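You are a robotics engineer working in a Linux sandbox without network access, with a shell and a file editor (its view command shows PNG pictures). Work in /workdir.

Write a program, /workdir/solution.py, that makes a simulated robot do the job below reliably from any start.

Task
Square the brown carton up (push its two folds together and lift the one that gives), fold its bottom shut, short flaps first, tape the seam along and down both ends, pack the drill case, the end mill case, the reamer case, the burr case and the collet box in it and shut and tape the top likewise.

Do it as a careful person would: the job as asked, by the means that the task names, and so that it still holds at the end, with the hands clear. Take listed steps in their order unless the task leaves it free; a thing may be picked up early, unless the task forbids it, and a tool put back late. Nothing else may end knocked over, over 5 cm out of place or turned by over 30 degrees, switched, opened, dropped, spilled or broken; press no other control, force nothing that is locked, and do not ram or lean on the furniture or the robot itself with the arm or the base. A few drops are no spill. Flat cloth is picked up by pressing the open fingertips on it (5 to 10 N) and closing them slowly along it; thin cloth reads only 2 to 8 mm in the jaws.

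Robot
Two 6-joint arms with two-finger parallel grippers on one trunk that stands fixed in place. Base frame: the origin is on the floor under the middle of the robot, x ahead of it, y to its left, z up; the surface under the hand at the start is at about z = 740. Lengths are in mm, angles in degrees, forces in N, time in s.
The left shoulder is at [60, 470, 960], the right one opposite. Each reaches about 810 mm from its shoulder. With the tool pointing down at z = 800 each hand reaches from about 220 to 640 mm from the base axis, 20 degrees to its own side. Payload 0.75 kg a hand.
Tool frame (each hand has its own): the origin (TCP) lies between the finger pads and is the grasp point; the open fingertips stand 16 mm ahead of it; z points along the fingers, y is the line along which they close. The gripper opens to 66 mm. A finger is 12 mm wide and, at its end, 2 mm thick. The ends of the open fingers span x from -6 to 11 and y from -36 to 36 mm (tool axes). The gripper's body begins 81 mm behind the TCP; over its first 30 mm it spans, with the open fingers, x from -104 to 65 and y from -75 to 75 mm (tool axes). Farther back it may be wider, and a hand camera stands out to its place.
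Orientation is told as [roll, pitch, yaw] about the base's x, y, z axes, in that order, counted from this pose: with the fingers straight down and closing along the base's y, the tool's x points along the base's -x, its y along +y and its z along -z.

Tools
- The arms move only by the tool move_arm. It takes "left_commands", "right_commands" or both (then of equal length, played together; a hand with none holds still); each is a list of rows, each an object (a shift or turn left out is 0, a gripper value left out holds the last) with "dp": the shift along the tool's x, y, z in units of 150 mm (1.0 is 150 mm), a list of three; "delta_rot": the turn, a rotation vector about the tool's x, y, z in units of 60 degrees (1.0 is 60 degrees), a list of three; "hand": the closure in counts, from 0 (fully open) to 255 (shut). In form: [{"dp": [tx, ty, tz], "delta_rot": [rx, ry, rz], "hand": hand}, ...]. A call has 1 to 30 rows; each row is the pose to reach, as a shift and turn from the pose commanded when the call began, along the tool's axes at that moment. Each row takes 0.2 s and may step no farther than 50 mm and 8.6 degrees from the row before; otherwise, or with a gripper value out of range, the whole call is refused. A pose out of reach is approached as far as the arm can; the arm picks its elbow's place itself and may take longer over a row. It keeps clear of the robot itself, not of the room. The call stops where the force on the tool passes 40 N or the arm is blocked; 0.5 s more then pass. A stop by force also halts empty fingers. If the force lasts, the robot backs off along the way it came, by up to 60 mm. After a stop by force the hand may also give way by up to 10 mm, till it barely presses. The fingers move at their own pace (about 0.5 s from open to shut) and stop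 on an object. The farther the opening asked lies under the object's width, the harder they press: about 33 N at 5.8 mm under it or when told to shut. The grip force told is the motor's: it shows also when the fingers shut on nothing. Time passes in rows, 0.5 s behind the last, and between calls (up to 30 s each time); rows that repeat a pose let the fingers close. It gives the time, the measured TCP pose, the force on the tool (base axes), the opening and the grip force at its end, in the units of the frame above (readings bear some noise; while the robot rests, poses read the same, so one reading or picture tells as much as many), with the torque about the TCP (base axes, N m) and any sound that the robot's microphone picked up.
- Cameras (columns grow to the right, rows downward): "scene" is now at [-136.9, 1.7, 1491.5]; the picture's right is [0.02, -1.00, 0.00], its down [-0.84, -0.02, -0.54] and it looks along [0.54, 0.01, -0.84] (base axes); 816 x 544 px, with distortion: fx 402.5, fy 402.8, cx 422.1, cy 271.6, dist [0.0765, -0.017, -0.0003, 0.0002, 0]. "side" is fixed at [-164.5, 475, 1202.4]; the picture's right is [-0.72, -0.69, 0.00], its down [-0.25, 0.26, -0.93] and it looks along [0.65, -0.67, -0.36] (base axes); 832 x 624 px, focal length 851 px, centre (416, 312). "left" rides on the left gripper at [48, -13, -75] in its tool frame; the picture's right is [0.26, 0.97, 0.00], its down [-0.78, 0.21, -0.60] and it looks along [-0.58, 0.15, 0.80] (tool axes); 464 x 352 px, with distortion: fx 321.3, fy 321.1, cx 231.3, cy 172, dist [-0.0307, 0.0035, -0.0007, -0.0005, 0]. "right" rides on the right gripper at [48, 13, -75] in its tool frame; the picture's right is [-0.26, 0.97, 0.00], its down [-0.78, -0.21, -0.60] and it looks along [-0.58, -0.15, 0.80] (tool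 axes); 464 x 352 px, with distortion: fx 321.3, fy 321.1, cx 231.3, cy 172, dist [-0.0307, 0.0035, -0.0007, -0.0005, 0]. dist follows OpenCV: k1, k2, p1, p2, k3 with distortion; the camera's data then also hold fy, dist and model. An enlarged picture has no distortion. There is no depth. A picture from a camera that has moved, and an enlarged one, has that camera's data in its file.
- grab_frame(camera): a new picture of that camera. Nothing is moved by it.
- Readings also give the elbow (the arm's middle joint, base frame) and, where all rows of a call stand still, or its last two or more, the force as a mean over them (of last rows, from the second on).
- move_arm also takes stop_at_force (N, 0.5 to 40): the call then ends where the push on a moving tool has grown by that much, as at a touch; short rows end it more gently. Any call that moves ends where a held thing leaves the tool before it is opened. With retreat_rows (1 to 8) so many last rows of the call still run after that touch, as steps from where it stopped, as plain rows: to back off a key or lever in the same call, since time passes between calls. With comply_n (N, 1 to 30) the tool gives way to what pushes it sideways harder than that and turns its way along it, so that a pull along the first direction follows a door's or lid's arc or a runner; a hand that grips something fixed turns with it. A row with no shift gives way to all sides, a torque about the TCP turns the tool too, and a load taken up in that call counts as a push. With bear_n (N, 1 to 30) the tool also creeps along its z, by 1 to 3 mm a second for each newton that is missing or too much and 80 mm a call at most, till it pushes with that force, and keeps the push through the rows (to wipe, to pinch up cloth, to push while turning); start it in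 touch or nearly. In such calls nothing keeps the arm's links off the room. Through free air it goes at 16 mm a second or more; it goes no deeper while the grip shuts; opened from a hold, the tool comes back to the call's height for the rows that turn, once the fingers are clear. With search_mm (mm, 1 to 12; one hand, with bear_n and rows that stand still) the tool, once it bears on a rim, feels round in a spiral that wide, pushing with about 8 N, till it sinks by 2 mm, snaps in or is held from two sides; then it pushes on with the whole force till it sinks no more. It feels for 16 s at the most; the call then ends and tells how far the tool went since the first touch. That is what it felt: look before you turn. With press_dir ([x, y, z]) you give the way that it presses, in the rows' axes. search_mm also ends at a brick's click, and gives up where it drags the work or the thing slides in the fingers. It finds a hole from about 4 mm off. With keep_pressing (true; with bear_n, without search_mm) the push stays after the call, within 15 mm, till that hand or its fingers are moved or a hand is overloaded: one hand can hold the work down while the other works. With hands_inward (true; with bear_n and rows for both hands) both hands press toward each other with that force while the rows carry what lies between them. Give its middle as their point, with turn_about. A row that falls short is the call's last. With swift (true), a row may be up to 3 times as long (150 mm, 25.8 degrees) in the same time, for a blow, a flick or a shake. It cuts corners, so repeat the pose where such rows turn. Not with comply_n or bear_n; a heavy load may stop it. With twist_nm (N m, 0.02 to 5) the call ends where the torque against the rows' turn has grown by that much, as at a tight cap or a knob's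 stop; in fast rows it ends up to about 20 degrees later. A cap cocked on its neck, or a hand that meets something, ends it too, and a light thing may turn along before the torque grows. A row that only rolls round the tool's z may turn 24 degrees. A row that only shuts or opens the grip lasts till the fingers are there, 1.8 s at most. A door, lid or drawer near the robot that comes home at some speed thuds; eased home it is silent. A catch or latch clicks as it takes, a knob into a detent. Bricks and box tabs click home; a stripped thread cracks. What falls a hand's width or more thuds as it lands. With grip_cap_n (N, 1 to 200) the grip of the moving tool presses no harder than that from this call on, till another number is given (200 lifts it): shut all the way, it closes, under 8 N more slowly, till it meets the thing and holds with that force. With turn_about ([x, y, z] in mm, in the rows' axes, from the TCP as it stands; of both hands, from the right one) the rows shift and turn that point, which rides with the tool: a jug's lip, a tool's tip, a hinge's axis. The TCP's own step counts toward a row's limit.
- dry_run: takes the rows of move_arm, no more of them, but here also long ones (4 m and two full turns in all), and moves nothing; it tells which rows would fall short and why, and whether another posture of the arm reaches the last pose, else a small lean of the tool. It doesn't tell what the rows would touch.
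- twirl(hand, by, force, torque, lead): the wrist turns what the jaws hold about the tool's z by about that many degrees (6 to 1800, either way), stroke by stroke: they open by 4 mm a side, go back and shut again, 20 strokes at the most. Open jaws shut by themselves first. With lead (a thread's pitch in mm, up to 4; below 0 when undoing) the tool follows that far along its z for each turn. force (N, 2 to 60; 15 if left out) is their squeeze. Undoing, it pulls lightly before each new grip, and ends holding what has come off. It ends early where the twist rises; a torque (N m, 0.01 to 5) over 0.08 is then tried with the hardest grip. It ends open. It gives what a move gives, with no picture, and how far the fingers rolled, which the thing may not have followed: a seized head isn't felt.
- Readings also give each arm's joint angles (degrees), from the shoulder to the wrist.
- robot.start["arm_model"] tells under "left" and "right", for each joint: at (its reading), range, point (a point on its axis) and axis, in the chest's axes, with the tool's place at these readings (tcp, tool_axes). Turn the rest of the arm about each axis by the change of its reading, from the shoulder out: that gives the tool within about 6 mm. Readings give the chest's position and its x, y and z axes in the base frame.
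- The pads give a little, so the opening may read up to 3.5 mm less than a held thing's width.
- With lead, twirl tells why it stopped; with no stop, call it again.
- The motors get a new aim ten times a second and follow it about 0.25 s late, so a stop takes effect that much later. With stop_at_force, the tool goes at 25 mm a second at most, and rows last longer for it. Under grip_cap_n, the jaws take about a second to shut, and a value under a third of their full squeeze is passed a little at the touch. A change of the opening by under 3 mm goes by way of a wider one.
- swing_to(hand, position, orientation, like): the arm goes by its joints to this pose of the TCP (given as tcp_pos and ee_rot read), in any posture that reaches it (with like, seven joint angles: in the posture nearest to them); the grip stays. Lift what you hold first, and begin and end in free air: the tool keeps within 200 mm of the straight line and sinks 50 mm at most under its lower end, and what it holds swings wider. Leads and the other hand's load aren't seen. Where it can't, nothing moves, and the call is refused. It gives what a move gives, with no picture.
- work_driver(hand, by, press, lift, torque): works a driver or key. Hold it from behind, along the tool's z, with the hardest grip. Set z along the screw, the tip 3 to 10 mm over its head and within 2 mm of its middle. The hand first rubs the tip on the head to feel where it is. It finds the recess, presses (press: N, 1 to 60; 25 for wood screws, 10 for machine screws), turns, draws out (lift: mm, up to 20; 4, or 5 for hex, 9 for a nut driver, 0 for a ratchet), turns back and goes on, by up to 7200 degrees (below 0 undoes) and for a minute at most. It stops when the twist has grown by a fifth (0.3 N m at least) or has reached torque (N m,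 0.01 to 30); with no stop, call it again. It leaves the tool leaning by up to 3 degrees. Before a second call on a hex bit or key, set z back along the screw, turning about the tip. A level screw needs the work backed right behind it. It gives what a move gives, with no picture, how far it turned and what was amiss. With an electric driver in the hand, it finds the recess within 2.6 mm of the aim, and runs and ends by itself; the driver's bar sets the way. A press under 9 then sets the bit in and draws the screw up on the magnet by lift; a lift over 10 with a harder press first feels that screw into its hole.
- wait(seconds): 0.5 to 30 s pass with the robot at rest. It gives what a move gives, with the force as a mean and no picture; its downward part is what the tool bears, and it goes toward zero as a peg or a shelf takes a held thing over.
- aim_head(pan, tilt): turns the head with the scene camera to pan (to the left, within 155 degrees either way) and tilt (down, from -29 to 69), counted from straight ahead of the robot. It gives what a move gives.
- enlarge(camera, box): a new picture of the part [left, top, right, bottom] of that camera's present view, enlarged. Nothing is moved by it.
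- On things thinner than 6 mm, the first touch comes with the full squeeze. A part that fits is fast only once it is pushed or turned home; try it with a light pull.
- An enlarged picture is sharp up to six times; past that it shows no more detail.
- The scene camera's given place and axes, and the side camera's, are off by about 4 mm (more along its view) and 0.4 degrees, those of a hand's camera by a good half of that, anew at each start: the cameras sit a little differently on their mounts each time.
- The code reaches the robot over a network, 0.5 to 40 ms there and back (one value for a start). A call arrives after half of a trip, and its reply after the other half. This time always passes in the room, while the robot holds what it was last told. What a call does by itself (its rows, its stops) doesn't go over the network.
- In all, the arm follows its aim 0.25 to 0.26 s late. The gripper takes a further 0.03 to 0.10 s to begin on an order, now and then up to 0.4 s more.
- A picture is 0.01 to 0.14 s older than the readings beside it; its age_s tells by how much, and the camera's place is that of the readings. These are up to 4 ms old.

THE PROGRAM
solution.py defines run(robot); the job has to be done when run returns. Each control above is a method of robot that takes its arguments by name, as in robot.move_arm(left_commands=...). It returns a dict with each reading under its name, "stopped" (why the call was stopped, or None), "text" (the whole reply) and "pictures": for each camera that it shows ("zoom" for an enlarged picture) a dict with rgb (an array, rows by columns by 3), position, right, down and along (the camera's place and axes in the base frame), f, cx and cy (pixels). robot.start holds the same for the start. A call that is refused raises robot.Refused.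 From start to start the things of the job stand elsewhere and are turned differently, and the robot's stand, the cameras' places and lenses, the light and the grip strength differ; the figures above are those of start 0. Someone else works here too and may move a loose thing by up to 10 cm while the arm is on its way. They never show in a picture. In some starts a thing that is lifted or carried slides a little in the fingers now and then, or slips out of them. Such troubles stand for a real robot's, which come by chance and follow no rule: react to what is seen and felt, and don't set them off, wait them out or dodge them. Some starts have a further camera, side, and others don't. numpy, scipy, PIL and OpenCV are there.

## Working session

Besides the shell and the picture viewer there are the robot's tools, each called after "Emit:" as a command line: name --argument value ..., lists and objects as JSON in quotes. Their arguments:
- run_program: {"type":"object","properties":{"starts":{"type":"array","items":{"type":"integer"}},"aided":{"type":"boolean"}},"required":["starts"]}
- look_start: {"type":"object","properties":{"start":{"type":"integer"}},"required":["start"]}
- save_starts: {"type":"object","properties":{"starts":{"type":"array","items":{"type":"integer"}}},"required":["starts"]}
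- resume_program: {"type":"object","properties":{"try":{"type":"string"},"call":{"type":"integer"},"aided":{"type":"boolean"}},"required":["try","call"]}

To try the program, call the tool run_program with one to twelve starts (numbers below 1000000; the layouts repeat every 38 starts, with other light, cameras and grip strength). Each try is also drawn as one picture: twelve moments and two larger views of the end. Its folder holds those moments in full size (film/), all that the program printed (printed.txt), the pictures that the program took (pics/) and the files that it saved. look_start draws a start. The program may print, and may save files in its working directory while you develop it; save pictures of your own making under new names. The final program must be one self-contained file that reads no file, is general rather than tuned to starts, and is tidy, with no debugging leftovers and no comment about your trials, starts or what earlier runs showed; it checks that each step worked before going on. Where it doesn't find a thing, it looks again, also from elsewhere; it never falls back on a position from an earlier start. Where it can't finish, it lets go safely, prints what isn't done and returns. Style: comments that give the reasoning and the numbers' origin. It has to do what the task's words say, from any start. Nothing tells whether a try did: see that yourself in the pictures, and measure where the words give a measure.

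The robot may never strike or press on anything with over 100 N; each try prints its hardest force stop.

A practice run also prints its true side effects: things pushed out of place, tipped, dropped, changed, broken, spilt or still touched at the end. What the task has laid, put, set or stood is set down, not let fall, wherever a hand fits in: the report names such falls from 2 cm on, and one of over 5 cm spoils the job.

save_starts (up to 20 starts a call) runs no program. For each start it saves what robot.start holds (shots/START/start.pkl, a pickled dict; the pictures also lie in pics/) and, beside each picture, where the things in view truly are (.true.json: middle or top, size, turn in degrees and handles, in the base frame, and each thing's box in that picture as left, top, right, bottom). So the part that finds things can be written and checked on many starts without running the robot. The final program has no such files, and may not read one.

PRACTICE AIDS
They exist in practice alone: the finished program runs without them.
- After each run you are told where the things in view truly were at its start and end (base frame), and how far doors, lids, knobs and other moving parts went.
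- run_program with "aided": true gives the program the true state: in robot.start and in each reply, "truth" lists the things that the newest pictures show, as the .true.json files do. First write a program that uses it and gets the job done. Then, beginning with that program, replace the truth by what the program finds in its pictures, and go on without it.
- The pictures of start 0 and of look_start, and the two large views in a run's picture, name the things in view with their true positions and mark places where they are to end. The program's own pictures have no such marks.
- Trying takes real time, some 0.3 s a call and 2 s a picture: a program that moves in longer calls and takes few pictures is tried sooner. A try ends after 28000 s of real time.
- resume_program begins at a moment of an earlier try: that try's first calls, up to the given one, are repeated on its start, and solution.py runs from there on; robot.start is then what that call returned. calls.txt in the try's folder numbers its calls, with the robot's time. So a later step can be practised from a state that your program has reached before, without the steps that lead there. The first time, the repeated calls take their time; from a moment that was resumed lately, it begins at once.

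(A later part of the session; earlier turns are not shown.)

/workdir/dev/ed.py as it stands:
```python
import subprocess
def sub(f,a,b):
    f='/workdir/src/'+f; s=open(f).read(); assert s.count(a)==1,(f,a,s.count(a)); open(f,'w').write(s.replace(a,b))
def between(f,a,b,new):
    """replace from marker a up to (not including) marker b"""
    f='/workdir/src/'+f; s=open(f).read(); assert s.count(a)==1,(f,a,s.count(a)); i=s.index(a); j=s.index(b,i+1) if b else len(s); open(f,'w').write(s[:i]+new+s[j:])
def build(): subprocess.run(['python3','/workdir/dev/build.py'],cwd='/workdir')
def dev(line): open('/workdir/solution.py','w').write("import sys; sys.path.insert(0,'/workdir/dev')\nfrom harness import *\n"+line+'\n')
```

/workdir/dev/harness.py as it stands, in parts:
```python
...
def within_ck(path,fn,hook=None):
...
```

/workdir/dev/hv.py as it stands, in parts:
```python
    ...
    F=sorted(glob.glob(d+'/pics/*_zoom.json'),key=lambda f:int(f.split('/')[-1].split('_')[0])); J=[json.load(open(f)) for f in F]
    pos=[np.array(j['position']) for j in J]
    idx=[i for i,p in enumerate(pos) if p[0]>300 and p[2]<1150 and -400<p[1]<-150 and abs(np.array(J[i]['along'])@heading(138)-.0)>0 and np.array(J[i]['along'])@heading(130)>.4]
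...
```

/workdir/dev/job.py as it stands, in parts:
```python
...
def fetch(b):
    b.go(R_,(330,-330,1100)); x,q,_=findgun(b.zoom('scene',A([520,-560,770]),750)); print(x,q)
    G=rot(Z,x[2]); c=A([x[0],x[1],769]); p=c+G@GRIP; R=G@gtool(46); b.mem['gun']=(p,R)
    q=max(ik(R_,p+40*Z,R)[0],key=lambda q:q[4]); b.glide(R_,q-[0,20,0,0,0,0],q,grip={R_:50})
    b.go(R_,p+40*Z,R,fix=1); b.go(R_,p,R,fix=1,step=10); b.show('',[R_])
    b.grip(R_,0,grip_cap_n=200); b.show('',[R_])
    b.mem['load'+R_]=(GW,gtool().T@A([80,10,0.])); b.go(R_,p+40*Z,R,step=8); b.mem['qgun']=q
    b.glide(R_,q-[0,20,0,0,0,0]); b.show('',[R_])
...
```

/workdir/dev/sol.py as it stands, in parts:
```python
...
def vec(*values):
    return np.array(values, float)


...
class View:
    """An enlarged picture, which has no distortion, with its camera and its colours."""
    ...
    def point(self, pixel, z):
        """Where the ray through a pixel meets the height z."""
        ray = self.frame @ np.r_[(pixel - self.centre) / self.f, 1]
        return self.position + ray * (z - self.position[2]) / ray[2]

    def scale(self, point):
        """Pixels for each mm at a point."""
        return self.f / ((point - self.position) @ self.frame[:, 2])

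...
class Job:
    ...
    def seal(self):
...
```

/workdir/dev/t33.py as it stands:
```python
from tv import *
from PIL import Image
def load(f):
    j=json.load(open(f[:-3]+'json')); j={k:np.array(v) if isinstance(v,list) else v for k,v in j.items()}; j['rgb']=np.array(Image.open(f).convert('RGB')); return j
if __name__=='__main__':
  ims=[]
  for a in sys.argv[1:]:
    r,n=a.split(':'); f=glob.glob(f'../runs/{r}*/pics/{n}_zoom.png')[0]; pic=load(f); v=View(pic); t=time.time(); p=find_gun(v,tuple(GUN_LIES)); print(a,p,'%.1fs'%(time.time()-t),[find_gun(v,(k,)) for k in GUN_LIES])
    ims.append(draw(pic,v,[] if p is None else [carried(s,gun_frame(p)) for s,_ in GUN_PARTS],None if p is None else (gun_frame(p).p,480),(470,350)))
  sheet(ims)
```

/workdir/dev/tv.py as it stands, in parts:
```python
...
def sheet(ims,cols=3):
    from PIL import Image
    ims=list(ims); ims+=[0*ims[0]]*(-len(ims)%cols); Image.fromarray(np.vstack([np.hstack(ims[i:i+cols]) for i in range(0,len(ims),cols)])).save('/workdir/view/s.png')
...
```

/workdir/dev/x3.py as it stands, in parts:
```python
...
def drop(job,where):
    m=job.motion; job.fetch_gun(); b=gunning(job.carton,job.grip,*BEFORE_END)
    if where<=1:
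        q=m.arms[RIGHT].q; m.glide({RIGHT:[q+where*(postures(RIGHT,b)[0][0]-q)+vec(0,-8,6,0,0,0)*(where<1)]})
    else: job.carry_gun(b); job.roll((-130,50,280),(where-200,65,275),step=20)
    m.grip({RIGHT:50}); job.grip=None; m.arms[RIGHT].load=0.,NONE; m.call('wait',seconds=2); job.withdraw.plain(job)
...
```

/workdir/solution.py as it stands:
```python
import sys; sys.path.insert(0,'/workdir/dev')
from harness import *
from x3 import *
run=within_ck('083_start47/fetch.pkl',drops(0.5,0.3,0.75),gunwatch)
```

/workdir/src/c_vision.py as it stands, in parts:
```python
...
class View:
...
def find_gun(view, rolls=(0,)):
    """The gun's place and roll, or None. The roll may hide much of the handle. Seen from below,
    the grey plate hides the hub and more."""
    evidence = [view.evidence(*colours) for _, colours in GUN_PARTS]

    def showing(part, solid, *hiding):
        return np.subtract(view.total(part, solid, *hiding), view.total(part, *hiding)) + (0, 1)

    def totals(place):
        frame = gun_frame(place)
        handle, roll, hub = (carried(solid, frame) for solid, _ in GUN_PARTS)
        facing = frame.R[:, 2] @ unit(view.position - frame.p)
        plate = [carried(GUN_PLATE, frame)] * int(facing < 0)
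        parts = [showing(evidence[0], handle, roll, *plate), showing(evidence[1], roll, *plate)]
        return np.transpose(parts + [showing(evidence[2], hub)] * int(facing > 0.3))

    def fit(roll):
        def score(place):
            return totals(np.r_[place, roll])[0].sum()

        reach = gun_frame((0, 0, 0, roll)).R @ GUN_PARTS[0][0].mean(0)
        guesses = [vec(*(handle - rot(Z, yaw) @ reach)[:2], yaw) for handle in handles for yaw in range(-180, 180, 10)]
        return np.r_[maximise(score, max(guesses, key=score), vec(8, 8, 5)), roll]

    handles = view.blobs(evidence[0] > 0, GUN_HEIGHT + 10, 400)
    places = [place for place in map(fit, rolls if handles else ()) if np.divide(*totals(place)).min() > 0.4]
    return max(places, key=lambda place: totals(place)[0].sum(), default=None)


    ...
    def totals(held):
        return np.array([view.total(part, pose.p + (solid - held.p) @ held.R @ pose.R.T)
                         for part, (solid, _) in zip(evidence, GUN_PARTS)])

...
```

View /workdir/view/s.png

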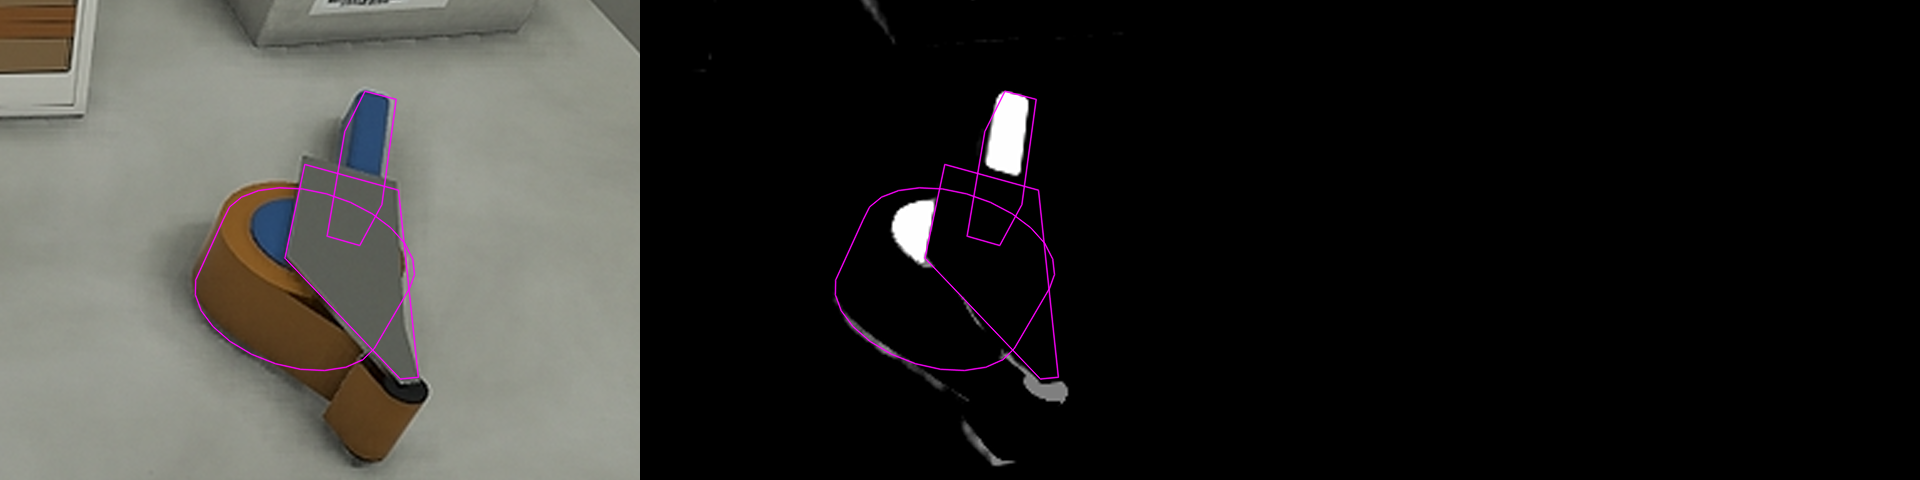

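```bash
cd /workdir/dev; python3 - <<'EOF'
from ed import *
sub('c_vision.py','''    places = [place for place in map(fit, rolls if handles else ()) if np.divide(*totals(place)).min() > 0.4]
    return max(places, key=lambda place: totals(place)[0].sum(), default=None)
''','''    fits = [(place, *totals(place)) for place in map(fit, rolls if handles else ())]
    return max(((found.sum(), place) for place, found, areas in fits
                if found.sum() > 0.45 * areas.sum() and min(found / areas) > 0.15),
               key=lambda option: option[0], default=(0, None))[1]
''')
build()
dev("from x3 import *\nrun=within_ck('083_start47/fetch.pkl',lambda job:(drop(job,200),job.seal()),gunwatch)")
EOF
python3 t33.py 089:664 088:656 088:638; sed -n '/^def find_standing/,/^def find_tips/p' ../src/c_vision.py
```

```text
089:664 [ 524.6 -623.7  147.1  180. ] 4.0s [None, array([ 524.6, -623.7,  147.1,  180. ]), None, None]
088:656 [ 627.3 -551.9  136.6   90. ] 3.4s [None, None, array([ 627.3, -551.9,  136.6,   90. ]), array([ 623.1, -549.1,  136.7,  -90. ])]
088:638 [ 408.5 -720.6    9.3    0. ] 3.4s [array([ 408.5, -720.6,    9.3,    0. ]), array([ 414.1, -723.9,   32.2,  180. ]), array([ 387.5, -697. ,   45.5,   90. ]), None]
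def find_standing(view, evidence, guess):
    """Walls and flaps are fitted in turn. A flap whose outline lies within the rest gives no
    evidence, and keeps the angle of the guess. What card encloses may be the cases in it."""
    _, patches, stats, _ = cv2.connectedComponentsWithStats(np.uint8(evidence < 0))
    enclosed = stats[patches, 4] < 12000 * view.scale(guess.rim) ** 2
    enclosed &= ~np.isin(patches, np.r_[patches[0], patches[-1], patches[:, 0], patches[:, -1]])
    evidence = np.where(enclosed & (evidence < 0), np.float32(0), evidence)

    def walls(carton, span):
        values = fit_carton(view, evidence, lambda x: Carton(*x, *carton[4:]).solids(),
                            vec(*carton[:4]), vec(8, 8, 5, 6), span)
        return None if values is None else Carton(*values, *carton[4:])

    def with_flap(carton, side, angle):
        return carton._replace(flaps=carton.flaps[:side] + (angle,) + carton.flaps[side + 1:])

    carton, doubt = walls(guess, 100) or guess, 3 * view.scale(guess.rim) ** 2      # mm2 a degree
    for _ in range(3):
        before = carton.flaps
        for side in range(4):
            carton = max((with_flap(carton, side, angle) for angle in range(-110, 111, 5)),
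                         key=lambda option: view.total(evidence, *option.solids())[0]
                         - doubt * abs(option.flaps[side] - guess.flaps[side]))
        found = walls(carton, 25)
        if found is None or np.abs(np.subtract(carton.flaps, before)).max() <= 10:
            break
        carton = found
    return found and fit_edges(view, evidence, found)


def shows_inside(view, carton, name):
    """Whether a case's colour shows in the carton's mouth. Shade deepens the card's tint, so the
    colour has to be strong. The thinnest case shows 500 mm2 of it."""
    mouth = placed(block(NONE, (LONG, SHORT, 0)), carton, carton.height)
    colour = np.float32(view.coloured(CASES[name][0], fade=1.55))
    return view.total(colour, mouth)[0] > 120 * view.scale(carton.rim) ** 2


def shows_tape(view, carton, end):
    """Whether tape shows on the seam and down the left end (1) or the right one (-1). Its tint is
    stronger than the card's beside it by 0.4, or else, in the end's shade, it is a fifth lighter.
    Bare card differs by 0.04 at most."""
    def looks(point, way):
        patch = np.array([point + 11 * i * carton.across + 3 * j * way for i in (-1, 1) for j in (-1, 1)])
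        return vec(*(np.divide(*view.total(values, patch)) for values in (view.strength, np.log(view.level))))

    spots = [(carton.rim + along * carton.along + 2 * Z, carton.along) for along in range(-90, 91, 10) if end > 0]
    spots += [(carton.rim + end * (LONG / 2 + 4) * carton.along - down * Z, Z) for down in (12, 22, 32)]
    return all(max((looks(point, way) - looks(point + side * carton.across, way)).max() for side in (-50, 50)) > 0.09
               for point, way in spots)


def find_tips(view, pose, empty):
```

Emit:
resume_program --try "083_start47" --call 577 --aided true

```text
start 47: the program ran to its end; ended at 1481 s after 138 calls; force stops 0; side effects: none; picture: runs/090_start47/film.png
truly, at the start (base frame, mm): brown carton middle [379.0, -353.0, 742.0], turned -15.0 degrees; drill case middle [381.0, -153.0, 751.0], turned 15.0 degrees; brown carton inside top [369.0, -394.0, 818.0], turned -15.0 degrees; end mill case middle [363.0, -45.0, 752.0], turned -16.0 degrees; reamer case middle [576.0, -154.0, 753.0], turned -114.0 degrees; burr case middle [456.0, 132.0, 750.0], turned 120.0 degrees; collet box middle [478.0, 7.0, 764.0], turned -91.0 degrees; brown carton left wall middle [355.0, -346.0, 748.0], turned to 2.0 degrees (shut 90.0, open 0.0); brown carton left bottom flap middle [334.0, -426.0, 748.0], turned to 0.0 degrees (shut 90.0, open 0.0); brown carton front bottom flap middle [357.0, -436.0, 742.0], turned to 0.0 degrees (shut 90.0, open 0.0); brown carton left top flap middle [376.0, -267.0, 748.0], turned to 0.0 degrees (shut 90.0, open 0.0); brown carton front top flap middle [401.0, -269.0, 742.0], turned to 0.0 degrees (shut 90.0, open 0.0); brown carton back wall middle [524.0, -391.0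, 751.0], turned to 178.0 degrees (shut 90.0, open 0.0); brown carton back bottom flap middle [502.0, -474.0, 751.0], turned to 0.0 degrees (shut 90.0, open 0.0); brown carton back top flap middle [546.0, -308.0, 751.0], turned to 0.0 degrees (shut 90.0, open 0.0); brown carton right bottom flap middle [528.0, -477.0, 744.0], turned to -0.0 degrees (shut 90.0, open 0.0)
truly, at the end (base frame, mm): brown carton middle [438.0, -40.0, 790.0], turned -42.0 degrees; brown carton right top flap middle [435.0, -141.0, 834.0], turned to 90.0 degrees (shut 90.0, open 0.0); brown carton back top flap middle [364.0, -128.0, 838.0], turned to 90.1 degrees (shut 90.0, open 0.0); brown carton right wall middle [464.0, -166.0, 790.0], turned to 88.6 degrees (shut 90.0, open 0.0); brown carton back wall middle [338.0, -156.0, 790.0], turned to 91.4 degrees (shut 90.0, open 0.0)
truly, parts that move: brown carton left wall turns from 90 (shut) to 0 (open) degrees: 2 at the start, 2 to 88.7 on the way, 88.6 at the end; brown carton left bottom flap turns from 90 (shut) to 0 (open) degrees: 0 at the start, 0 to 89.7 on the way, 89.7 at the end; brown carton front bottom flap turns from 90 (shut) to 0 (open) degrees: 0 at the start, 0 to 0 on the way, 0 at the end; brown carton left top flap turns from 90 (shut) to 0 (open) degrees: 0 at the start, 0 to 90.3 on the way, 90 at the end; brown carton front top flap turns from 90 (shut) to 0 (open) degrees: 0 at the start, 0 to 90.3 on the way, 90.3 at the end; brown carton back wall turns from 90 (shut) to 0 (open) degrees: 178 at the start, 91.3 to 178 on the way, 91.4 at the end; brown carton back bottom flap turns from 90 (shut) to 0 (open) degrees: 0 at the start, 0 to 90 on the way, 90 at the end; brown carton back top flap turns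 from 90 (shut) to 0 (open) degrees: 0 at the start, 0 to 90.3 on the way, 90.1 at the end
```

```bash
cd /workdir/dev; sed -E "s/'(centre|yaw|tilt|handles)': //g; s/, 'foot_top.*//" ../runs/090_start47/log.txt | grep -v tcp | cut -c1-160
```

```text
[578] seen [ 415.1 -723.2    8.8    0. ] true None
[581] seen [ 415.  -723.1    8.7    0. ] true ([423.0, -721.0, 769.0], 9.0, 0)
  [595] NOTE heard: snap None
[598] seen [ 349.1 -439.1  146.8  180. ] true ([353.0, -436.0, 767.0], 148.0, 176)
[599] seen [ 349.6 -439.4  146.8  180. ] true ([353.0, -436.0, 767.0], 148.0, 176)
[629] seen [ 409.9 -724.7    9.7    0. ] true ([418.0, -723.0, 769.0], 10.0, 0)
  [649] fold_long_flaps [439.0, -40.0, 790.0] -42.0 90 bbf=90 btf=90.3 bw=91.3 ftf=90.3 lbf=89.7 ltf=90 lw=88.7 rtf=90 rw=88.7
[650] seen [ 409.8 -725.3    9.6    0. ] true None
[653] seen [ 410.  -725.1    9.5    0. ] true ([418.0, -723.0, 769.0], 10.0, 0)
  [663] grip [-54.4 -17.5  -2.9] 54
  [666] NOTE heard: rip, snap, rip None
  [693] NOTE heard: rip, snap, rip, rip None
  [695] NOTE heard: snap None
  [695] strip whole True
[708] seen [ 419.7 -721.3    8.     0. ] true ([567.0, -252.0, 982.0], 115.0, 95)
== [715] END t=1481 cpu=45 heard ripheard: ripheard: ripheard: rip, snap, rip, ripheard: snap
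    [438.0, -40.0, 790.0] -42.0 90 btf=90.1 bw=91.4 rtf=90 rw=88.6
    true [388.1 -97.8 789.9] yaw -42.1 up [ 0. -0.  1.] th 88.6 | seen [ 388.7 -100.2  137.4    0.   838.    90.    90.    90.    90. ]
```

View /workdir/runs/090_start47/film.png

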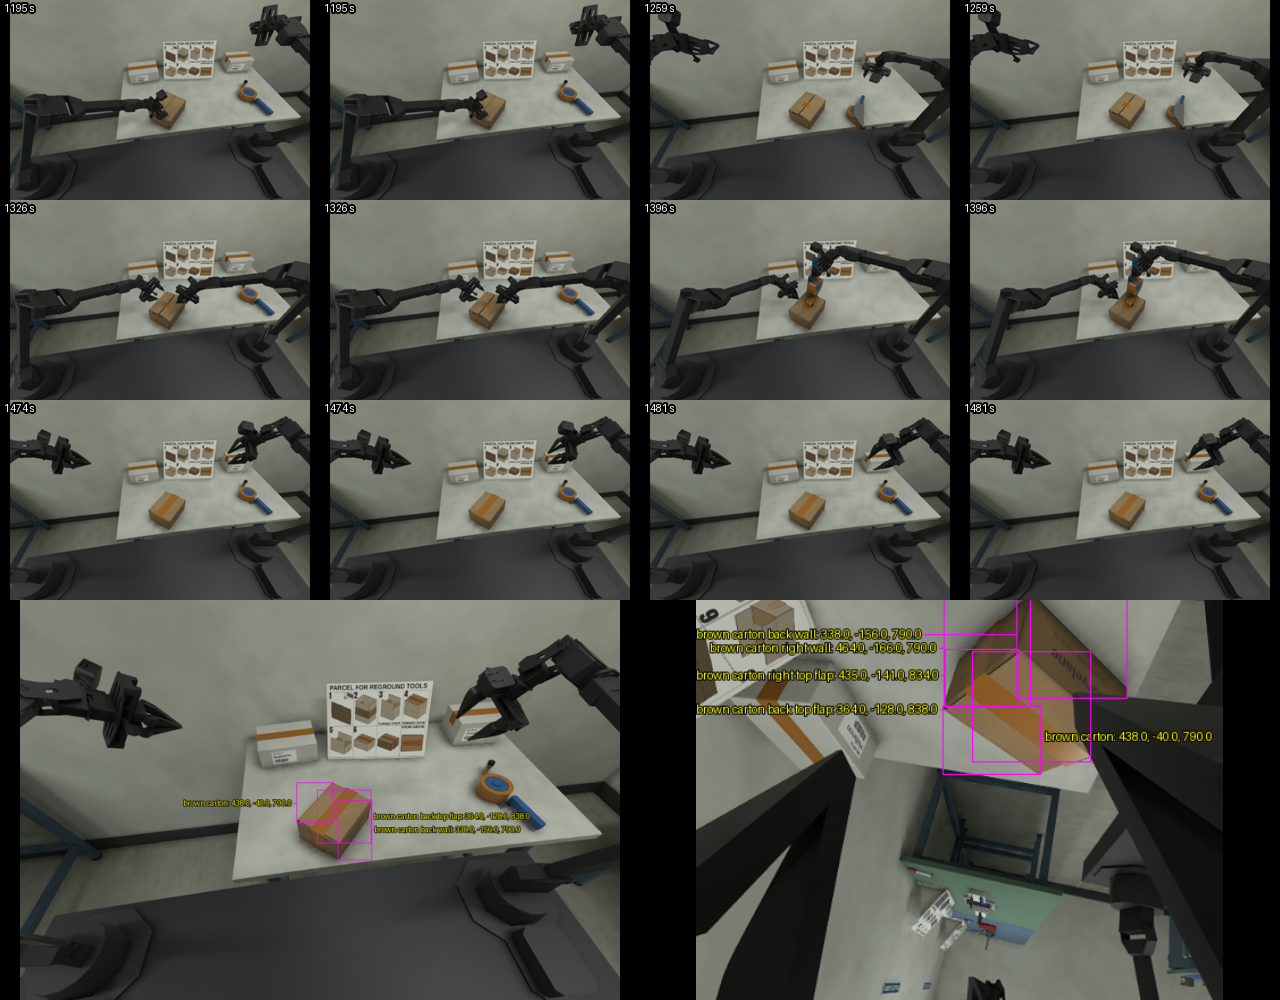

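```bash
cd /workdir; cp dev/sol.py solution.py; mkdir -p bak/091; cp src/*.py bak/091/
```

```text
(no output)
```

Emit:
run_program --starts '[100,101,102,103,105,106]'

```text
start 100: the program ran to its end; ended at 1404 s after 634 calls; force stops 0; side effects: none; picture: runs/091_start100/film.png
truly, at the start (base frame, mm): brown carton middle [379.0, -126.0, 742.0], turned -75.0 degrees; drill case middle [471.0, 43.0, 751.0], turned 5.0 degrees; brown carton inside top [338.0, -137.0, 818.0], turned -75.0 degrees; end mill case middle [327.0, 98.0, 752.0], turned 176.0 degrees; reamer case middle [579.0, 182.0, 753.0], turned -52.0 degrees; burr case middle [572.0, 24.0, 750.0], turned -93.0 degrees; collet box middle [444.0, 195.0, 764.0], turned 63.0 degrees; brown carton back wall middle [418.0, -270.0, 751.0], turned to 178.0 degrees (shut 90.0, open 0.0); brown carton back bottom flap middle [335.0, -293.0, 751.0], turned to 0.0 degrees (shut 90.0, open 0.0); brown carton left wall middle [372.0, -101.0, 748.0], turned to 2.0 degrees (shut 90.0, open 0.0); brown carton left bottom flap middle [293.0, -123.0, 748.0], turned to 0.0 degrees (shut 90.0, open 0.0); brown carton front bottom flap middle [296.0, -148.0, 742.0], turned to 0.0 degrees (shut 90.0, open 0.0); brown carton right wall middle [425.0, -295.0, 744.0], turned to 2.0 degrees (shut 90.0, open 0.0); brown carton right bottom flap middle [346.0, -316.0, 744.0], turned to -0.0 degrees (shut 90.0, open 0.0); brown carton back top flap middle [502.0, -247.0, 751.0], turned to 0.0 degrees (shut 90.0, open 0.0); brown carton left top flap middle [452.0, -80.0, 748.0], turned to 0.0 degrees (shut 90.0, open 0.0)
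truly, at the end (base frame, mm): brown carton middle [432.0, -50.0, 790.0], turned -44.0 degrees; drill case middle [426.0, -132.0, 758.0], turned -135.0 degrees; brown carton inside top [379.0, -106.0, 748.0], turned -44.0 degrees; end mill case middle [344.0, -61.0, 759.0], turned 48.0 degrees; reamer case middle [381.0, -97.0, 756.0], turned 45.0 degrees; burr case middle [356.0, -129.0, 779.0], turned 46.0 degrees; collet box middle [404.0, -84.0, 793.0], turned -44.0 degrees; blue tape gun middle [513.0, -497.0, 769.0], turned 8.0 degrees; brown carton right top flap middle [426.0, -152.0, 834.0], turned to 90.0 degrees (shut 90.0, open 0.0); brown carton back top flap middle [356.0, -137.0, 838.0], turned to 90.1 degrees (shut 90.0, open 0.0); brown carton right wall middle [455.0, -178.0, 790.0], turned to 88.1 degrees (shut 90.0, open 0.0); brown carton back wall middle [330.0, -165.0, 790.0], turned to 91.9 degrees (shut 90.0, open 0.0)
truly, parts that move: brown carton back wall turns from 90 (shut) to 0 (open) degrees: 178 at the start, 81.9 to 178 on the way, 91.9 at the end; brown carton back bottom flap turns from 90 (shut) to 0 (open) degrees: 0 at the start, -0.1 to 90.6 on the way, 90 at the end; brown carton left wall turns from 90 (shut) to 0 (open) degrees: 2 at the start, 2 to 98.1 on the way, 88.1 at the end; brown carton left bottom flap turns from 90 (shut) to 0 (open) degrees: 0 at the start, 0 to 162.4 on the way, 89.7 at the end; brown carton front bottom flap turns from 90 (shut) to 0 (open) degrees: 0 at the start, -0.3 to 90.7 on the way, 90 at the end; brown carton right wall turns from 90 (shut) to 0 (open) degrees: 2 at the start, 2 to 98.1 on the way, 88.1 at the end; brown carton right bottom flap turns from 90 (shut) to 0 (open)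 degrees: -0 at the start, -0 to 163.5 on the way, 89.7 at the end; brown carton back top flap turns from 90 (shut) to 0 (open) degrees: 0 at the start, -121.8 to 90.3 on the way, 90.1 at the end
Trying to fold and tape its bottom: stopped in row 5 (right hand): the held thing left the tool; the commanded pose is now the measured one.
Trying to fold and tape its top: stopped in row 3 (right hand): the held thing left the tool; the commanded pose is now the measured one.
The carton is packed and sealed.

start 101: the program ran to its end; ended at 1255 s after 561 calls; force stops 0; side effects: none; picture: runs/091_start101/film.png
truly, at the start (base frame, mm): brown carton middle [410.0, -272.0, 742.0], turned -63.0 degrees; drill case middle [365.0, -93.0, 751.0], turned 2.0 degrees; brown carton inside top [373.0, -291.0, 818.0], turned -63.0 degrees; end mill case middle [362.0, 71.0, 752.0], turned 120.0 degrees; reamer case middle [638.0, -217.0, 753.0], turned 80.0 degrees; burr case middle [477.0, -64.0, 750.0], turned -117.0 degrees; collet box middle [502.0, 147.0, 764.0], turned 133.0 degrees; brown carton back bottom flap middle [401.0, -444.0, 751.0], turned to 0.0 degrees (shut 90.0, open 0.0); brown carton right bottom flap middle [415.0, -465.0, 744.0], turned to -0.0 degrees (shut 90.0, open 0.0); brown carton back wall middle [478.0, -406.0, 751.0], turned to 178.0 degrees (shut 90.0, open 0.0); brown carton right wall middle [489.0, -428.0, 744.0], turned to 2.0 degrees (shut 90.0, open 0.0); brown carton front bottom flap middle [333.0, -310.0, 742.0], turned to 0.0 degrees (shut 90.0, open 0.0); brown carton left bottom flap middle [325.0, -286.0, 748.0], turned to 0.0 degrees (shut 90.0, open 0.0); brown carton back top flap middle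 [555.0, -367.0, 751.0], turned to 0.0 degrees (shut 90.0, open 0.0); brown carton left wall middle [399.0, -249.0, 748.0], turned to 2.0 degrees (shut 90.0, open 0.0); brown carton right top flap middle [563.0, -391.0, 744.0], turned to -0.0 degrees (shut 90.0, open 0.0)
truly, at the end (base frame, mm): brown carton middle [325.0, -145.0, 864.0], turned -39.0 degrees; drill case middle [329.0, 190.0, 751.0], turned -179.0 degrees; brown carton inside top [373.0, -86.0, 906.0], turned -39.0 degrees; end mill case middle [581.0, 167.0, 752.0], turned -43.0 degrees; reamer case middle [369.0, -595.0, 753.0], turned -88.0 degrees; burr case middle [591.0, -568.0, 750.0], turned 91.0 degrees; collet box middle [501.0, 145.0, 764.0], turned 132.0 degrees; brown carton left bottom flap middle [325.0, -48.0, 906.0], turned to 93.8 degrees (shut 90.0, open 0.0); brown carton back bottom flap middle [402.0, -59.0, 912.0], turned to 90.4 degrees (shut 90.0, open 0.0); brown carton back wall middle [426.0, -29.0, 864.0], turned to 92.1 degrees (shut 90.0, open 0.0); brown carton left wall middle [296.0, -23.0, 864.0], turned to 87.9 degrees (shut 90.0, open 0.0); brown carton front bottom flap middle [349.0, -116.0, 912.0], turned to 90.2 degrees (shut 90.0, open 0.0)
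truly, parts that move: brown carton back bottom flap turns from 90 (shut) to 0 (open) degrees: 0 at the start, -1.2 to 90.5 on the way, 90.4 at the end; brown carton right bottom flap turns from 90 (shut) to 0 (open) degrees: -0 at the start, -0 to 164.3 on the way, 93.9 at the end; brown carton back wall turns from 90 (shut) to 0 (open) degrees: 178 at the start, 81.8 to 178 on the way, 92.1 at the end; brown carton right wall turns from 90 (shut) to 0 (open) degrees: 2 at the start, 2 to 98.2 on the way, 87.9 at the end; brown carton front bottom flap turns from 90 (shut) to 0 (open) degrees: 0 at the start, -0.1 to 90.5 on the way, 90.2 at the end; brown carton left bottom flap turns from 90 (shut) to 0 (open) degrees: 0 at the start, 0 to 161.1 on the way, 93.8 at the end; brown carton back top flap turns from 90 (shut) to 0 (open) degrees: 0 at the start, 0 to 2.3 on the way, 1.9 at the end; brown carton left wall turns from 90 (shut) to 0 (open) degrees: 2 at the start, 2 to 98.2 on the way, 87.9 at the end
Trying to fold and tape its bottom: the tape does not run along the seam and down its left end.
Trying to fold and tape its bottom: the tape does not run along the seam and down its left end.
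Trying to fold and tape its bottom: the tape does not run along the seam and down its left end.
Trying to fold and tape its bottom: the tape does not run along the seam and down its left end.
Not done: fold and tape its bottom; turn it over; spread its flaps; pack the drill case; pack the end mill case; pack the reamer case; pack the burr case; pack the collet box; fold and tape its top.

start 102: the program ran to its end; ended at 1137 s after 523 calls; force stops 0; side effects: none; picture: runs/091_start102/film.png
truly, at the start (base frame, mm): brown carton middle [468.0, -145.0, 742.0], turned -90.0 degrees; drill case middle [639.0, 294.0, 751.0], turned -131.0 degrees; brown carton inside top [426.0, -145.0, 818.0], turned -90.0 degrees; end mill case middle [322.0, 185.0, 752.0], turned 55.0 degrees; reamer case middle [502.0, 189.0, 753.0], turned 175.0 degrees; burr case middle [587.0, 71.0, 750.0], turned 131.0 degrees; collet box middle [451.0, 97.0, 764.0], turned -91.0 degrees; brown carton left bottom flap middle [386.0, -119.0, 748.0], turned to 0.0 degrees (shut 90.0, open 0.0); brown carton front bottom flap middle [382.0, -145.0, 742.0], turned to 0.0 degrees (shut 90.0, open 0.0); brown carton left wall middle [468.0, -120.0, 748.0], turned to 2.0 degrees (shut 90.0, open 0.0); brown carton back bottom flap middle [381.0, -294.0, 751.0], turned to 0.0 degrees (shut 90.0, open 0.0); brown carton right bottom flap middle [384.0, -320.0, 744.0], turned to -0.0 degrees (shut 90.0, open 0.0); brown carton back wall middle [467.0, -295.0, 751.0], turned to 178.0 degrees (shut 90.0, open 0.0); brown carton left top flap middle [551.0, -120.0, 748.0], turned to 0.0 degrees (shut 90.0, open 0.0); brown carton right wall middle [467.0, -320.0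, 744.0], turned to 2.0 degrees (shut 90.0, open 0.0); brown carton front top flap middle [554.0, -146.0, 742.0], turned to 0.0 degrees (shut 90.0, open 0.0)
truly, at the end (base frame, mm): brown carton middle [341.0, -143.0, 864.0], turned -36.0 degrees; drill case middle [639.0, 294.0, 751.0], turned -131.0 degrees; brown carton inside top [386.0, -81.0, 906.0], turned -36.0 degrees; end mill case middle [322.0, 185.0, 752.0], turned 55.0 degrees; reamer case middle [502.0, 189.0, 753.0], turned 175.0 degrees; burr case middle [485.0, 298.0, 750.0], turned -92.0 degrees; collet box middle [562.0, 341.0, 764.0], turned 89.0 degrees; brown carton back bottom flap middle [412.0, -52.0, 912.0], turned to 90.5 degrees (shut 90.0, open 0.0); brown carton left bottom flap middle [336.0, -45.0, 906.0], turned to 92.9 degrees (shut 90.0, open 0.0); brown carton back wall middle [435.0, -21.0, 864.0], turned to 91.5 degrees (shut 90.0, open 0.0); brown carton left wall middle [306.0, -22.0, 864.0], turned to 88.5 degrees (shut 90.0, open 0.0); brown carton front bottom flap middle [364.0, -112.0, 912.0], turned to 90.3 degrees (shut 90.0, open 0.0); brown carton right bottom flap middle [440.0, -119.0, 906.0], turned to 93.9 degrees (shut 90.0, open 0.0)
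truly, parts that move: brown carton left bottom flap turns from 90 (shut) to 0 (open) degrees: 0 at the start, 0 to 160.8 on the way, 92.9 at the end; brown carton front bottom flap turns from 90 (shut) to 0 (open) degrees: 0 at the start, -0.2 to 90.5 on the way, 90.3 at the end; brown carton left wall turns from 90 (shut) to 0 (open) degrees: 2 at the start, 2 to 99.3 on the way, 88.5 at the end; brown carton back bottom flap turns from 90 (shut) to 0 (open) degrees: 0 at the start, -0.1 to 90.5 on the way, 90.5 at the end; brown carton right bottom flap turns from 90 (shut) to 0 (open) degrees: -0 at the start, -0 to 161.1 on the way, 93.9 at the end; brown carton back wall turns from 90 (shut) to 0 (open) degrees: 178 at the start, 80.7 to 178 on the way, 91.5 at the end; brown carton left top flap turns from 90 (shut) to 0 (open) degrees: 0 at the start, 0 to 0 on the way, 0 at the end; brown carton right wall turns from 90 (shut) to 0 (open) degrees: 2 at the start, 2 to 99.3 on the way, 88.5 at the end
Trying to fold and tape its bottom: the tape does not run along the seam and down its left end.
Trying to fold and tape its bottom: the tape does not run along the seam and down its left end.
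Trying to fold and tape its bottom: the tape does not run along the seam and down its left end.
Trying to fold and tape its bottom: the tape does not run along the seam and down its left end.
Not done: fold and tape its bottom; turn it over; spread its flaps; pack the drill case; pack the end mill case; pack the reamer case; pack the burr case; pack the collet box; fold and tape its top.

start 103: the program ran to its end; ended at 1270 s after 567 calls; force stops 0; side effects: none; picture: runs/091_start103/film.png
truly, at the start (base frame, mm): brown carton middle [494.0, -141.0, 742.0], turned -129.0 degrees; drill case middle [468.0, 291.0, 751.0], turned 106.0 degrees; brown carton inside top [461.0, -114.0, 818.0], turned -129.0 degrees; end mill case middle [385.0, 46.0, 752.0], turned 176.0 degrees; reamer case middle [549.0, 44.0, 753.0], turned 150.0 degrees; burr case middle [581.0, 160.0, 750.0], turned -120.0 degrees; collet box middle [283.0, -54.0, 764.0], turned 76.0 degrees; brown carton back bottom flap middle [332.0, -202.0, 751.0], turned to 0.0 degrees (shut 90.0, open 0.0); brown carton front bottom flap middle [427.0, -86.0, 742.0], turned to 0.0 degrees (shut 90.0, open 0.0); brown carton right bottom flap middle [319.0, -224.0, 744.0], turned to -0.0 degrees (shut 90.0, open 0.0); brown carton left bottom flap middle [446.0, -69.0, 748.0], turned to 0.0 degrees (shut 90.0, open 0.0); brown carton back wall middle [399.0, -257.0, 751.0], turned to 178.0 degrees (shut 90.0, open 0.0); brown carton left wall middle [510.0, -121.0, 748.0], turned to 2.0 degrees (shut 90.0, open 0.0); brown carton back top flap middle [466.0, -311.0, 751.0], turned to 0.0 degrees (shut 90.0, open 0.0); brown carton left top flap middle [573.0, -173.0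, 748.0], turned to 0.0 degrees (shut 90.0, open 0.0); brown carton front top flap middle [560.0, -195.0, 742.0], turned to 0.0 degrees (shut 90.0, open 0.0)
truly, at the end (base frame, mm): brown carton middle [441.0, -42.0, 790.0], turned -43.0 degrees; drill case middle [435.0, -132.0, 758.0], turned -134.0 degrees; brown carton inside top [389.0, -99.0, 748.0], turned -43.0 degrees; end mill case middle [348.0, -64.0, 759.0], turned -130.0 degrees; reamer case middle [383.0, -105.0, 756.0], turned -133.0 degrees; burr case middle [368.0, -119.0, 779.0], turned 47.0 degrees; collet box middle [416.0, -73.0, 793.0], turned 136.0 degrees; blue tape gun middle [429.0, -576.0, 769.0], turned 11.0 degrees; brown carton right top flap middle [436.0, -143.0, 834.0], turned to 90.0 degrees (shut 90.0, open 0.0); brown carton back top flap middle [365.0, -129.0, 838.0], turned to 90.2 degrees (shut 90.0, open 0.0); brown carton right wall middle [465.0, -169.0, 790.0], turned to 88.9 degrees (shut 90.0, open 0.0); brown carton back wall middle [339.0, -157.0, 790.0], turned to 91.1 degrees (shut 90.0, open 0.0)
truly, parts that move: brown carton back bottom flap turns from 90 (shut) to 0 (open) degrees: 0 at the start, 0 to 90.4 on the way, 90 at the end; brown carton front bottom flap turns from 90 (shut) to 0 (open) degrees: 0 at the start, 0 to 90.4 on the way, 90 at the end; brown carton right bottom flap turns from 90 (shut) to 0 (open) degrees: -0 at the start, -0 to 160.6 on the way, 89.7 at the end; brown carton left bottom flap turns from 90 (shut) to 0 (open) degrees: 0 at the start, 0 to 160.4 on the way, 89.7 at the end; brown carton back wall turns from 90 (shut) to 0 (open) degrees: 178 at the start, 81.1 to 178 on the way, 91.1 at the end; brown carton left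 wall turns from 90 (shut) to 0 (open) degrees: 2 at the start, 2 to 98.9 on the way, 88.9 at the end; brown carton back top flap turns from 90 (shut) to 0 (open) degrees: 0 at the start, -124.8 to 90.3 on the way, 90.2 at the end; brown carton left top flap turns from 90 (shut) to 0 (open) degrees: 0 at the start, 0 to 145.2 on the way, 90 at the end
The carton is packed and sealed.

start 105: the program ran to its end; ended at 1527 s after 692 calls; force stops 1, the hardest at 41 N; side effects: none; picture: runs/091_start105/film.png
truly, at the start (base frame, mm): brown carton middle [382.0, -247.0, 742.0], turned -58.0 degrees; drill case middle [355.0, -1.0, 751.0], turned -150.0 degrees; brown carton inside top [346.0, -269.0, 818.0], turned -58.0 degrees; end mill case middle [579.0, 192.0, 752.0], turned 93.0 degrees; reamer case middle [368.0, 128.0, 753.0], turned 159.0 degrees; burr case middle [661.0, -106.0, 750.0], turned -14.0 degrees; collet box middle [529.0, 42.0, 764.0], turned -144.0 degrees; brown carton back wall middle [461.0, -374.0, 751.0], turned to 178.0 degrees (shut 90.0, open 0.0); brown carton back top flap middle [534.0, -329.0, 751.0], turned to 0.0 degrees (shut 90.0, open 0.0); brown carton right wall middle [474.0, -396.0, 744.0], turned to 2.0 degrees (shut 90.0, open 0.0); brown carton back bottom flap middle [388.0, -420.0, 751.0], turned to 0.0 degrees (shut 90.0, open 0.0); brown carton left wall middle [368.0, -226.0, 748.0], turned to 2.0 degrees (shut 90.0, open 0.0); brown carton right top flap middle [544.0, -352.0, 744.0], turned to -0.0 degrees (shut 90.0, open 0.0); brown carton front top flap middle [455.0, -201.0, 742.0], turned to 0.0 degrees (shut 90.0, open 0.0); brown carton left top flap middle [438.0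, -182.0, 748.0], turned to 0.0 degrees (shut 90.0, open 0.0); brown carton right bottom flap middle [404.0, -439.0, 744.0], turned to -0.0 degrees (shut 90.0, open 0.0)
truly, at the end (base frame, mm): brown carton middle [435.0, -39.0, 790.0], turned -43.0 degrees; drill case middle [423.0, -134.0, 758.0], turned 45.0 degrees; brown carton inside top [383.0, -95.0, 748.0], turned -43.0 degrees; end mill case middle [341.0, -54.0, 759.0], turned -135.0 degrees; reamer case middle [384.0, -96.0, 756.0], turned -133.0 degrees; burr case middle [365.0, -123.0, 779.0], turned -133.0 degrees; collet box middle [407.0, -70.0, 802.0], turned 47.0 degrees; blue tape gun middle [534.0, -592.0, 769.0], turned 26.0 degrees; brown carton right top flap middle [430.0, -140.0, 834.0], turned to 90.0 degrees (shut 90.0, open 0.0); brown carton back top flap middle [359.0, -125.0, 838.0], turned to 90.1 degrees (shut 90.0, open 0.0); brown carton right wall middle [458.0, -165.0, 790.0], turned to 88.8 degrees (shut 90.0, open 0.0); brown carton back wall middle [333.0, -153.0, 790.0], turned to 91.2 degrees (shut 90.0, open 0.0)
truly, parts that move: brown carton back wall turns from 90 (shut) to 0 (open) degrees: 178 at the start, 81.2 to 178 on the way, 91.2 at the end; brown carton back top flap turns from 90 (shut) to 0 (open) degrees: 0 at the start, -128 to 90.3 on the way, 90.1 at the end; brown carton right wall turns from 90 (shut) to 0 (open) degrees: 2 at the start, 2 to 98.8 on the way, 88.8 at the end; brown carton back bottom flap turns from 90 (shut) to 0 (open) degrees: 0 at the start, -1.5 to 90.5 on the way, 90 at the end; brown carton left wall turns from 90 (shut) to 0 (open) degrees: 2 at the start, 2 to 98.8 on the way, 88.8 at the end; brown carton right top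 flap turns from 90 (shut) to 0 (open) degrees: -0 at the start, -0 to 147.9 on the way, 90 at the end; brown carton front top flap turns from 90 (shut) to 0 (open) degrees: 0 at the start, -117.7 to 90.3 on the way, 90.3 at the end; brown carton left top flap turns from 90 (shut) to 0 (open) degrees: 0 at the start, 0 to 145.1 on the way, 90 at the end
Trying to fold and tape its bottom: the roller did not drop over the far edge.
Trying to fold and tape its top: stopped in row 3 (left hand): the force on the tool passed its limit at 41 N (the readings are from after the stop) (hand on the other arm); the commanded pose is now the measured one.
The carton is packed and sealed.

start 106: the program ran to its end; ended at 1594 s after 693 calls; force stops 0; side effects: none; picture: runs/091_start106/film.png
truly, at the start (base frame, mm): brown carton middle [346.0, -267.0, 742.0], turned 1.0 degrees; drill case middle [545.0, 26.0, 751.0], turned 30.0 degrees; brown carton inside top [346.0, -309.0, 818.0], turned 1.0 degrees; end mill case middle [364.0, 46.0, 752.0], turned 153.0 degrees; reamer case middle [518.0, -73.0, 753.0], turned -15.0 degrees; burr case middle [362.0, 187.0, 750.0], turned 131.0 degrees; collet box middle [491.0, 140.0, 764.0], turned -107.0 degrees; brown carton back bottom flap middle [497.0, -352.0, 751.0], turned to 0.0 degrees (shut 90.0, open 0.0); brown carton front bottom flap middle [347.0, -354.0, 742.0], turned to 0.0 degrees (shut 90.0, open 0.0); brown carton left bottom flap middle [322.0, -350.0, 748.0], turned to 0.0 degrees (shut 90.0, open 0.0); brown carton right bottom flap middle [522.0, -347.0, 744.0], turned to -0.0 degrees (shut 90.0, open 0.0); brown carton back wall middle [496.0, -265.0, 751.0], turned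 to 178.0 degrees (shut 90.0, open 0.0); brown carton left wall middle [321.0, -268.0, 748.0], turned to 2.0 degrees (shut 90.0, open 0.0); blue tape gun middle [463.0, -575.0, 769.0], turned -1.0 degrees; brown carton left top flap middle [319.0, -185.0, 748.0], turned to 0.0 degrees (shut 90.0, open 0.0); brown carton back top flap middle [494.0, -179.0, 751.0], turned to 0.0 degrees (shut 90.0, open 0.0)
truly, at the end (base frame, mm): brown carton middle [439.0, -50.0, 790.0], turned -44.0 degrees; drill case middle [431.0, -140.0, 758.0], turned 43.0 degrees; brown carton inside top [385.0, -106.0, 748.0], turned -44.0 degrees; end mill case middle [346.0, -64.0, 759.0], turned -131.0 degrees; reamer case middle [386.0, -102.0, 756.0], turned 46.0 degrees; burr case middle [372.0, -124.0, 779.0], turned -133.0 degrees; collet box middle [416.0, -73.0, 793.0], turned 43.0 degrees; blue tape gun middle [467.0, -567.0, 769.0], turned 0.0 degrees; brown carton right top flap middle [432.0, -152.0, 834.0], turned to 90.0 degrees (shut 90.0, open 0.0); brown carton back top flap middle [361.0, -136.0, 838.0], turned to 90.1 degrees (shut 90.0, open 0.0); brown carton right wall middle [460.0, -178.0, 790.0], turned to 88.6 degrees (shut 90.0, open 0.0); brown carton back wall middle [334.0, -163.0, 790.0], turned to 91.4 degrees (shut 90.0, open 0.0); brown carton front top flap middle [412.0, -78.0, 838.0], turned to 90.3 degrees (shut 90.0, open 0.0)
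truly, parts that move: brown carton back bottom flap turns from 90 (shut) to 0 (open) degrees: 0 at the start, -1.5 to 90.5 on the way, 90 at the end; brown carton front bottom flap turns from 90 (shut) to 0 (open) degrees: 0 at the start, -0.2 to 90.5 on the way, 90 at the end; brown carton left bottom flap turns from 90 (shut) to 0 (open) degrees: 0 at the start, 0 to 158.9 on the way, 89.7 at the end; brown carton right bottom flap turns from 90 (shut) to 0 (open) degrees: -0 at the start, -0 to 161.6 on the way, 89.7 at the end; brown carton back wall turns from 90 (shut) to 0 (open) degrees: 178 at the start, 82.6 to 178 on the way, 91.4 at the end; brown carton left wall turns from 90 (shut) to 0 (open) degrees: 2 at the start, 2 to 97.4 on the way, 88.6 at the end; brown carton left top flap turns from 90 (shut) to 0 (open) degrees: 0 at the start, 0 to 145.1 on the way, 90 at the end; brown carton back top flap turns from 90 (shut) to 0 (open) degrees: 0 at the start, -123.8 to 90.3 on the way, 90.1 at the end
Trying to fold and tape its top: the roller did not get over the first edge.
The carton is packed and sealed.
```

```bash
cd /workdir/dev; cat hv.py | head -20; cat > t36.py <<'EOF'
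from t33 import *
# zoom pictures of a run whose width is about 400 mm round the rim (tape checks)
ims=[]
for r in sys.argv[1:]:
    n=0
    for f in sorted(glob.glob(f'../runs/{r}/pics/*_zoom.png')):
        j=json.load(open(f[:-3]+'json'))
        if j['position'][2]<1400: continue
        v=View(load(f)); w=v.shape[1]/v.scale(vec(382,-105,912))
        if 380<w<425 and abs(v.point(np.array(v.shape[::-1])/2,912)[1]+105)<50 and n<3:
            im=cv2.resize(load(f)['rgb'],(600,400)); cv2.putText(im,r+' '+f[-12:-9],(5,20),0,.6,(255,0,255),2); ims.append(im); n+=1
sheet(ims)
EOF
python3 t36.py 091_start101 091_start102; grep -n "def sheet" -A8 tv.py
```

```text
"""hv.py RUN...: the tape checks' pictures"""
from tv import *
ims=[]
for d in sorted(sum((glob.glob(f'/workdir/runs/{a}*') for a in sys.argv[1:]),[])):
    from PIL import Image
    F=sorted(glob.glob(d+'/pics/*_zoom.json'),key=lambda f:int(f.split('/')[-1].split('_')[0])); J=[json.load(open(f)) for f in F]
    pos=[np.array(j['position']) for j in J]
    idx=[i for i,p in enumerate(pos) if p[0]>300 and p[2]<1150 and -400<p[1]<-150 and abs(np.array(J[i]['along'])@heading(138)-.0)>0 and np.array(J[i]['along'])@heading(130)>.4]
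    idx=[i for i in idx if np.linalg.norm(pos[i][:2]-vec(520,-240))<90][-2:]
    for i in idx:
        for k in (i-1,i):
            im=np.array(Image.open(F[k][:-4]+'png').convert('RGB')); im=cv2.resize(im,(360,260),interpolation=cv2.INTER_AREA); cv2.putText(im,d.split('start')[-1]+':'+F[k].split('/')[-1][:4],(4,18),0,.6,(255,0,255),2); ims.append(im)
sheet(ims,4)
35:def sheet(ims,cols=3):
36-    from PIL import Image
37-    ims=list(ims); ims+=[0*ims[0]]*(-len(ims)%cols); Image.fromarray(np.vstack([np.hstack(ims[i:i+cols]) for i in range(0,len(ims),cols)])).save('/workdir/view/s.png')
38-def runpics(d):
39-    from PIL import Image
40-    d=glob.glob(f'/workdir/runs/{d}')[0]; o=[]
41-    fs=sorted(glob.glob(d+'/pics/*_zoom.png'),key=lambda f:int(f.split('/')[-1].split('_')[0])); recs=pickle.load(open(d+'/pics.pkl','rb'))
42-    for f,(n,pic,*rest) in zip(fs[len(fs)-len(recs):],recs): pic['rgb']=np.array(Image.open(f).convert('RGB')); o.append((n,pic,*rest))
43-    return o
```

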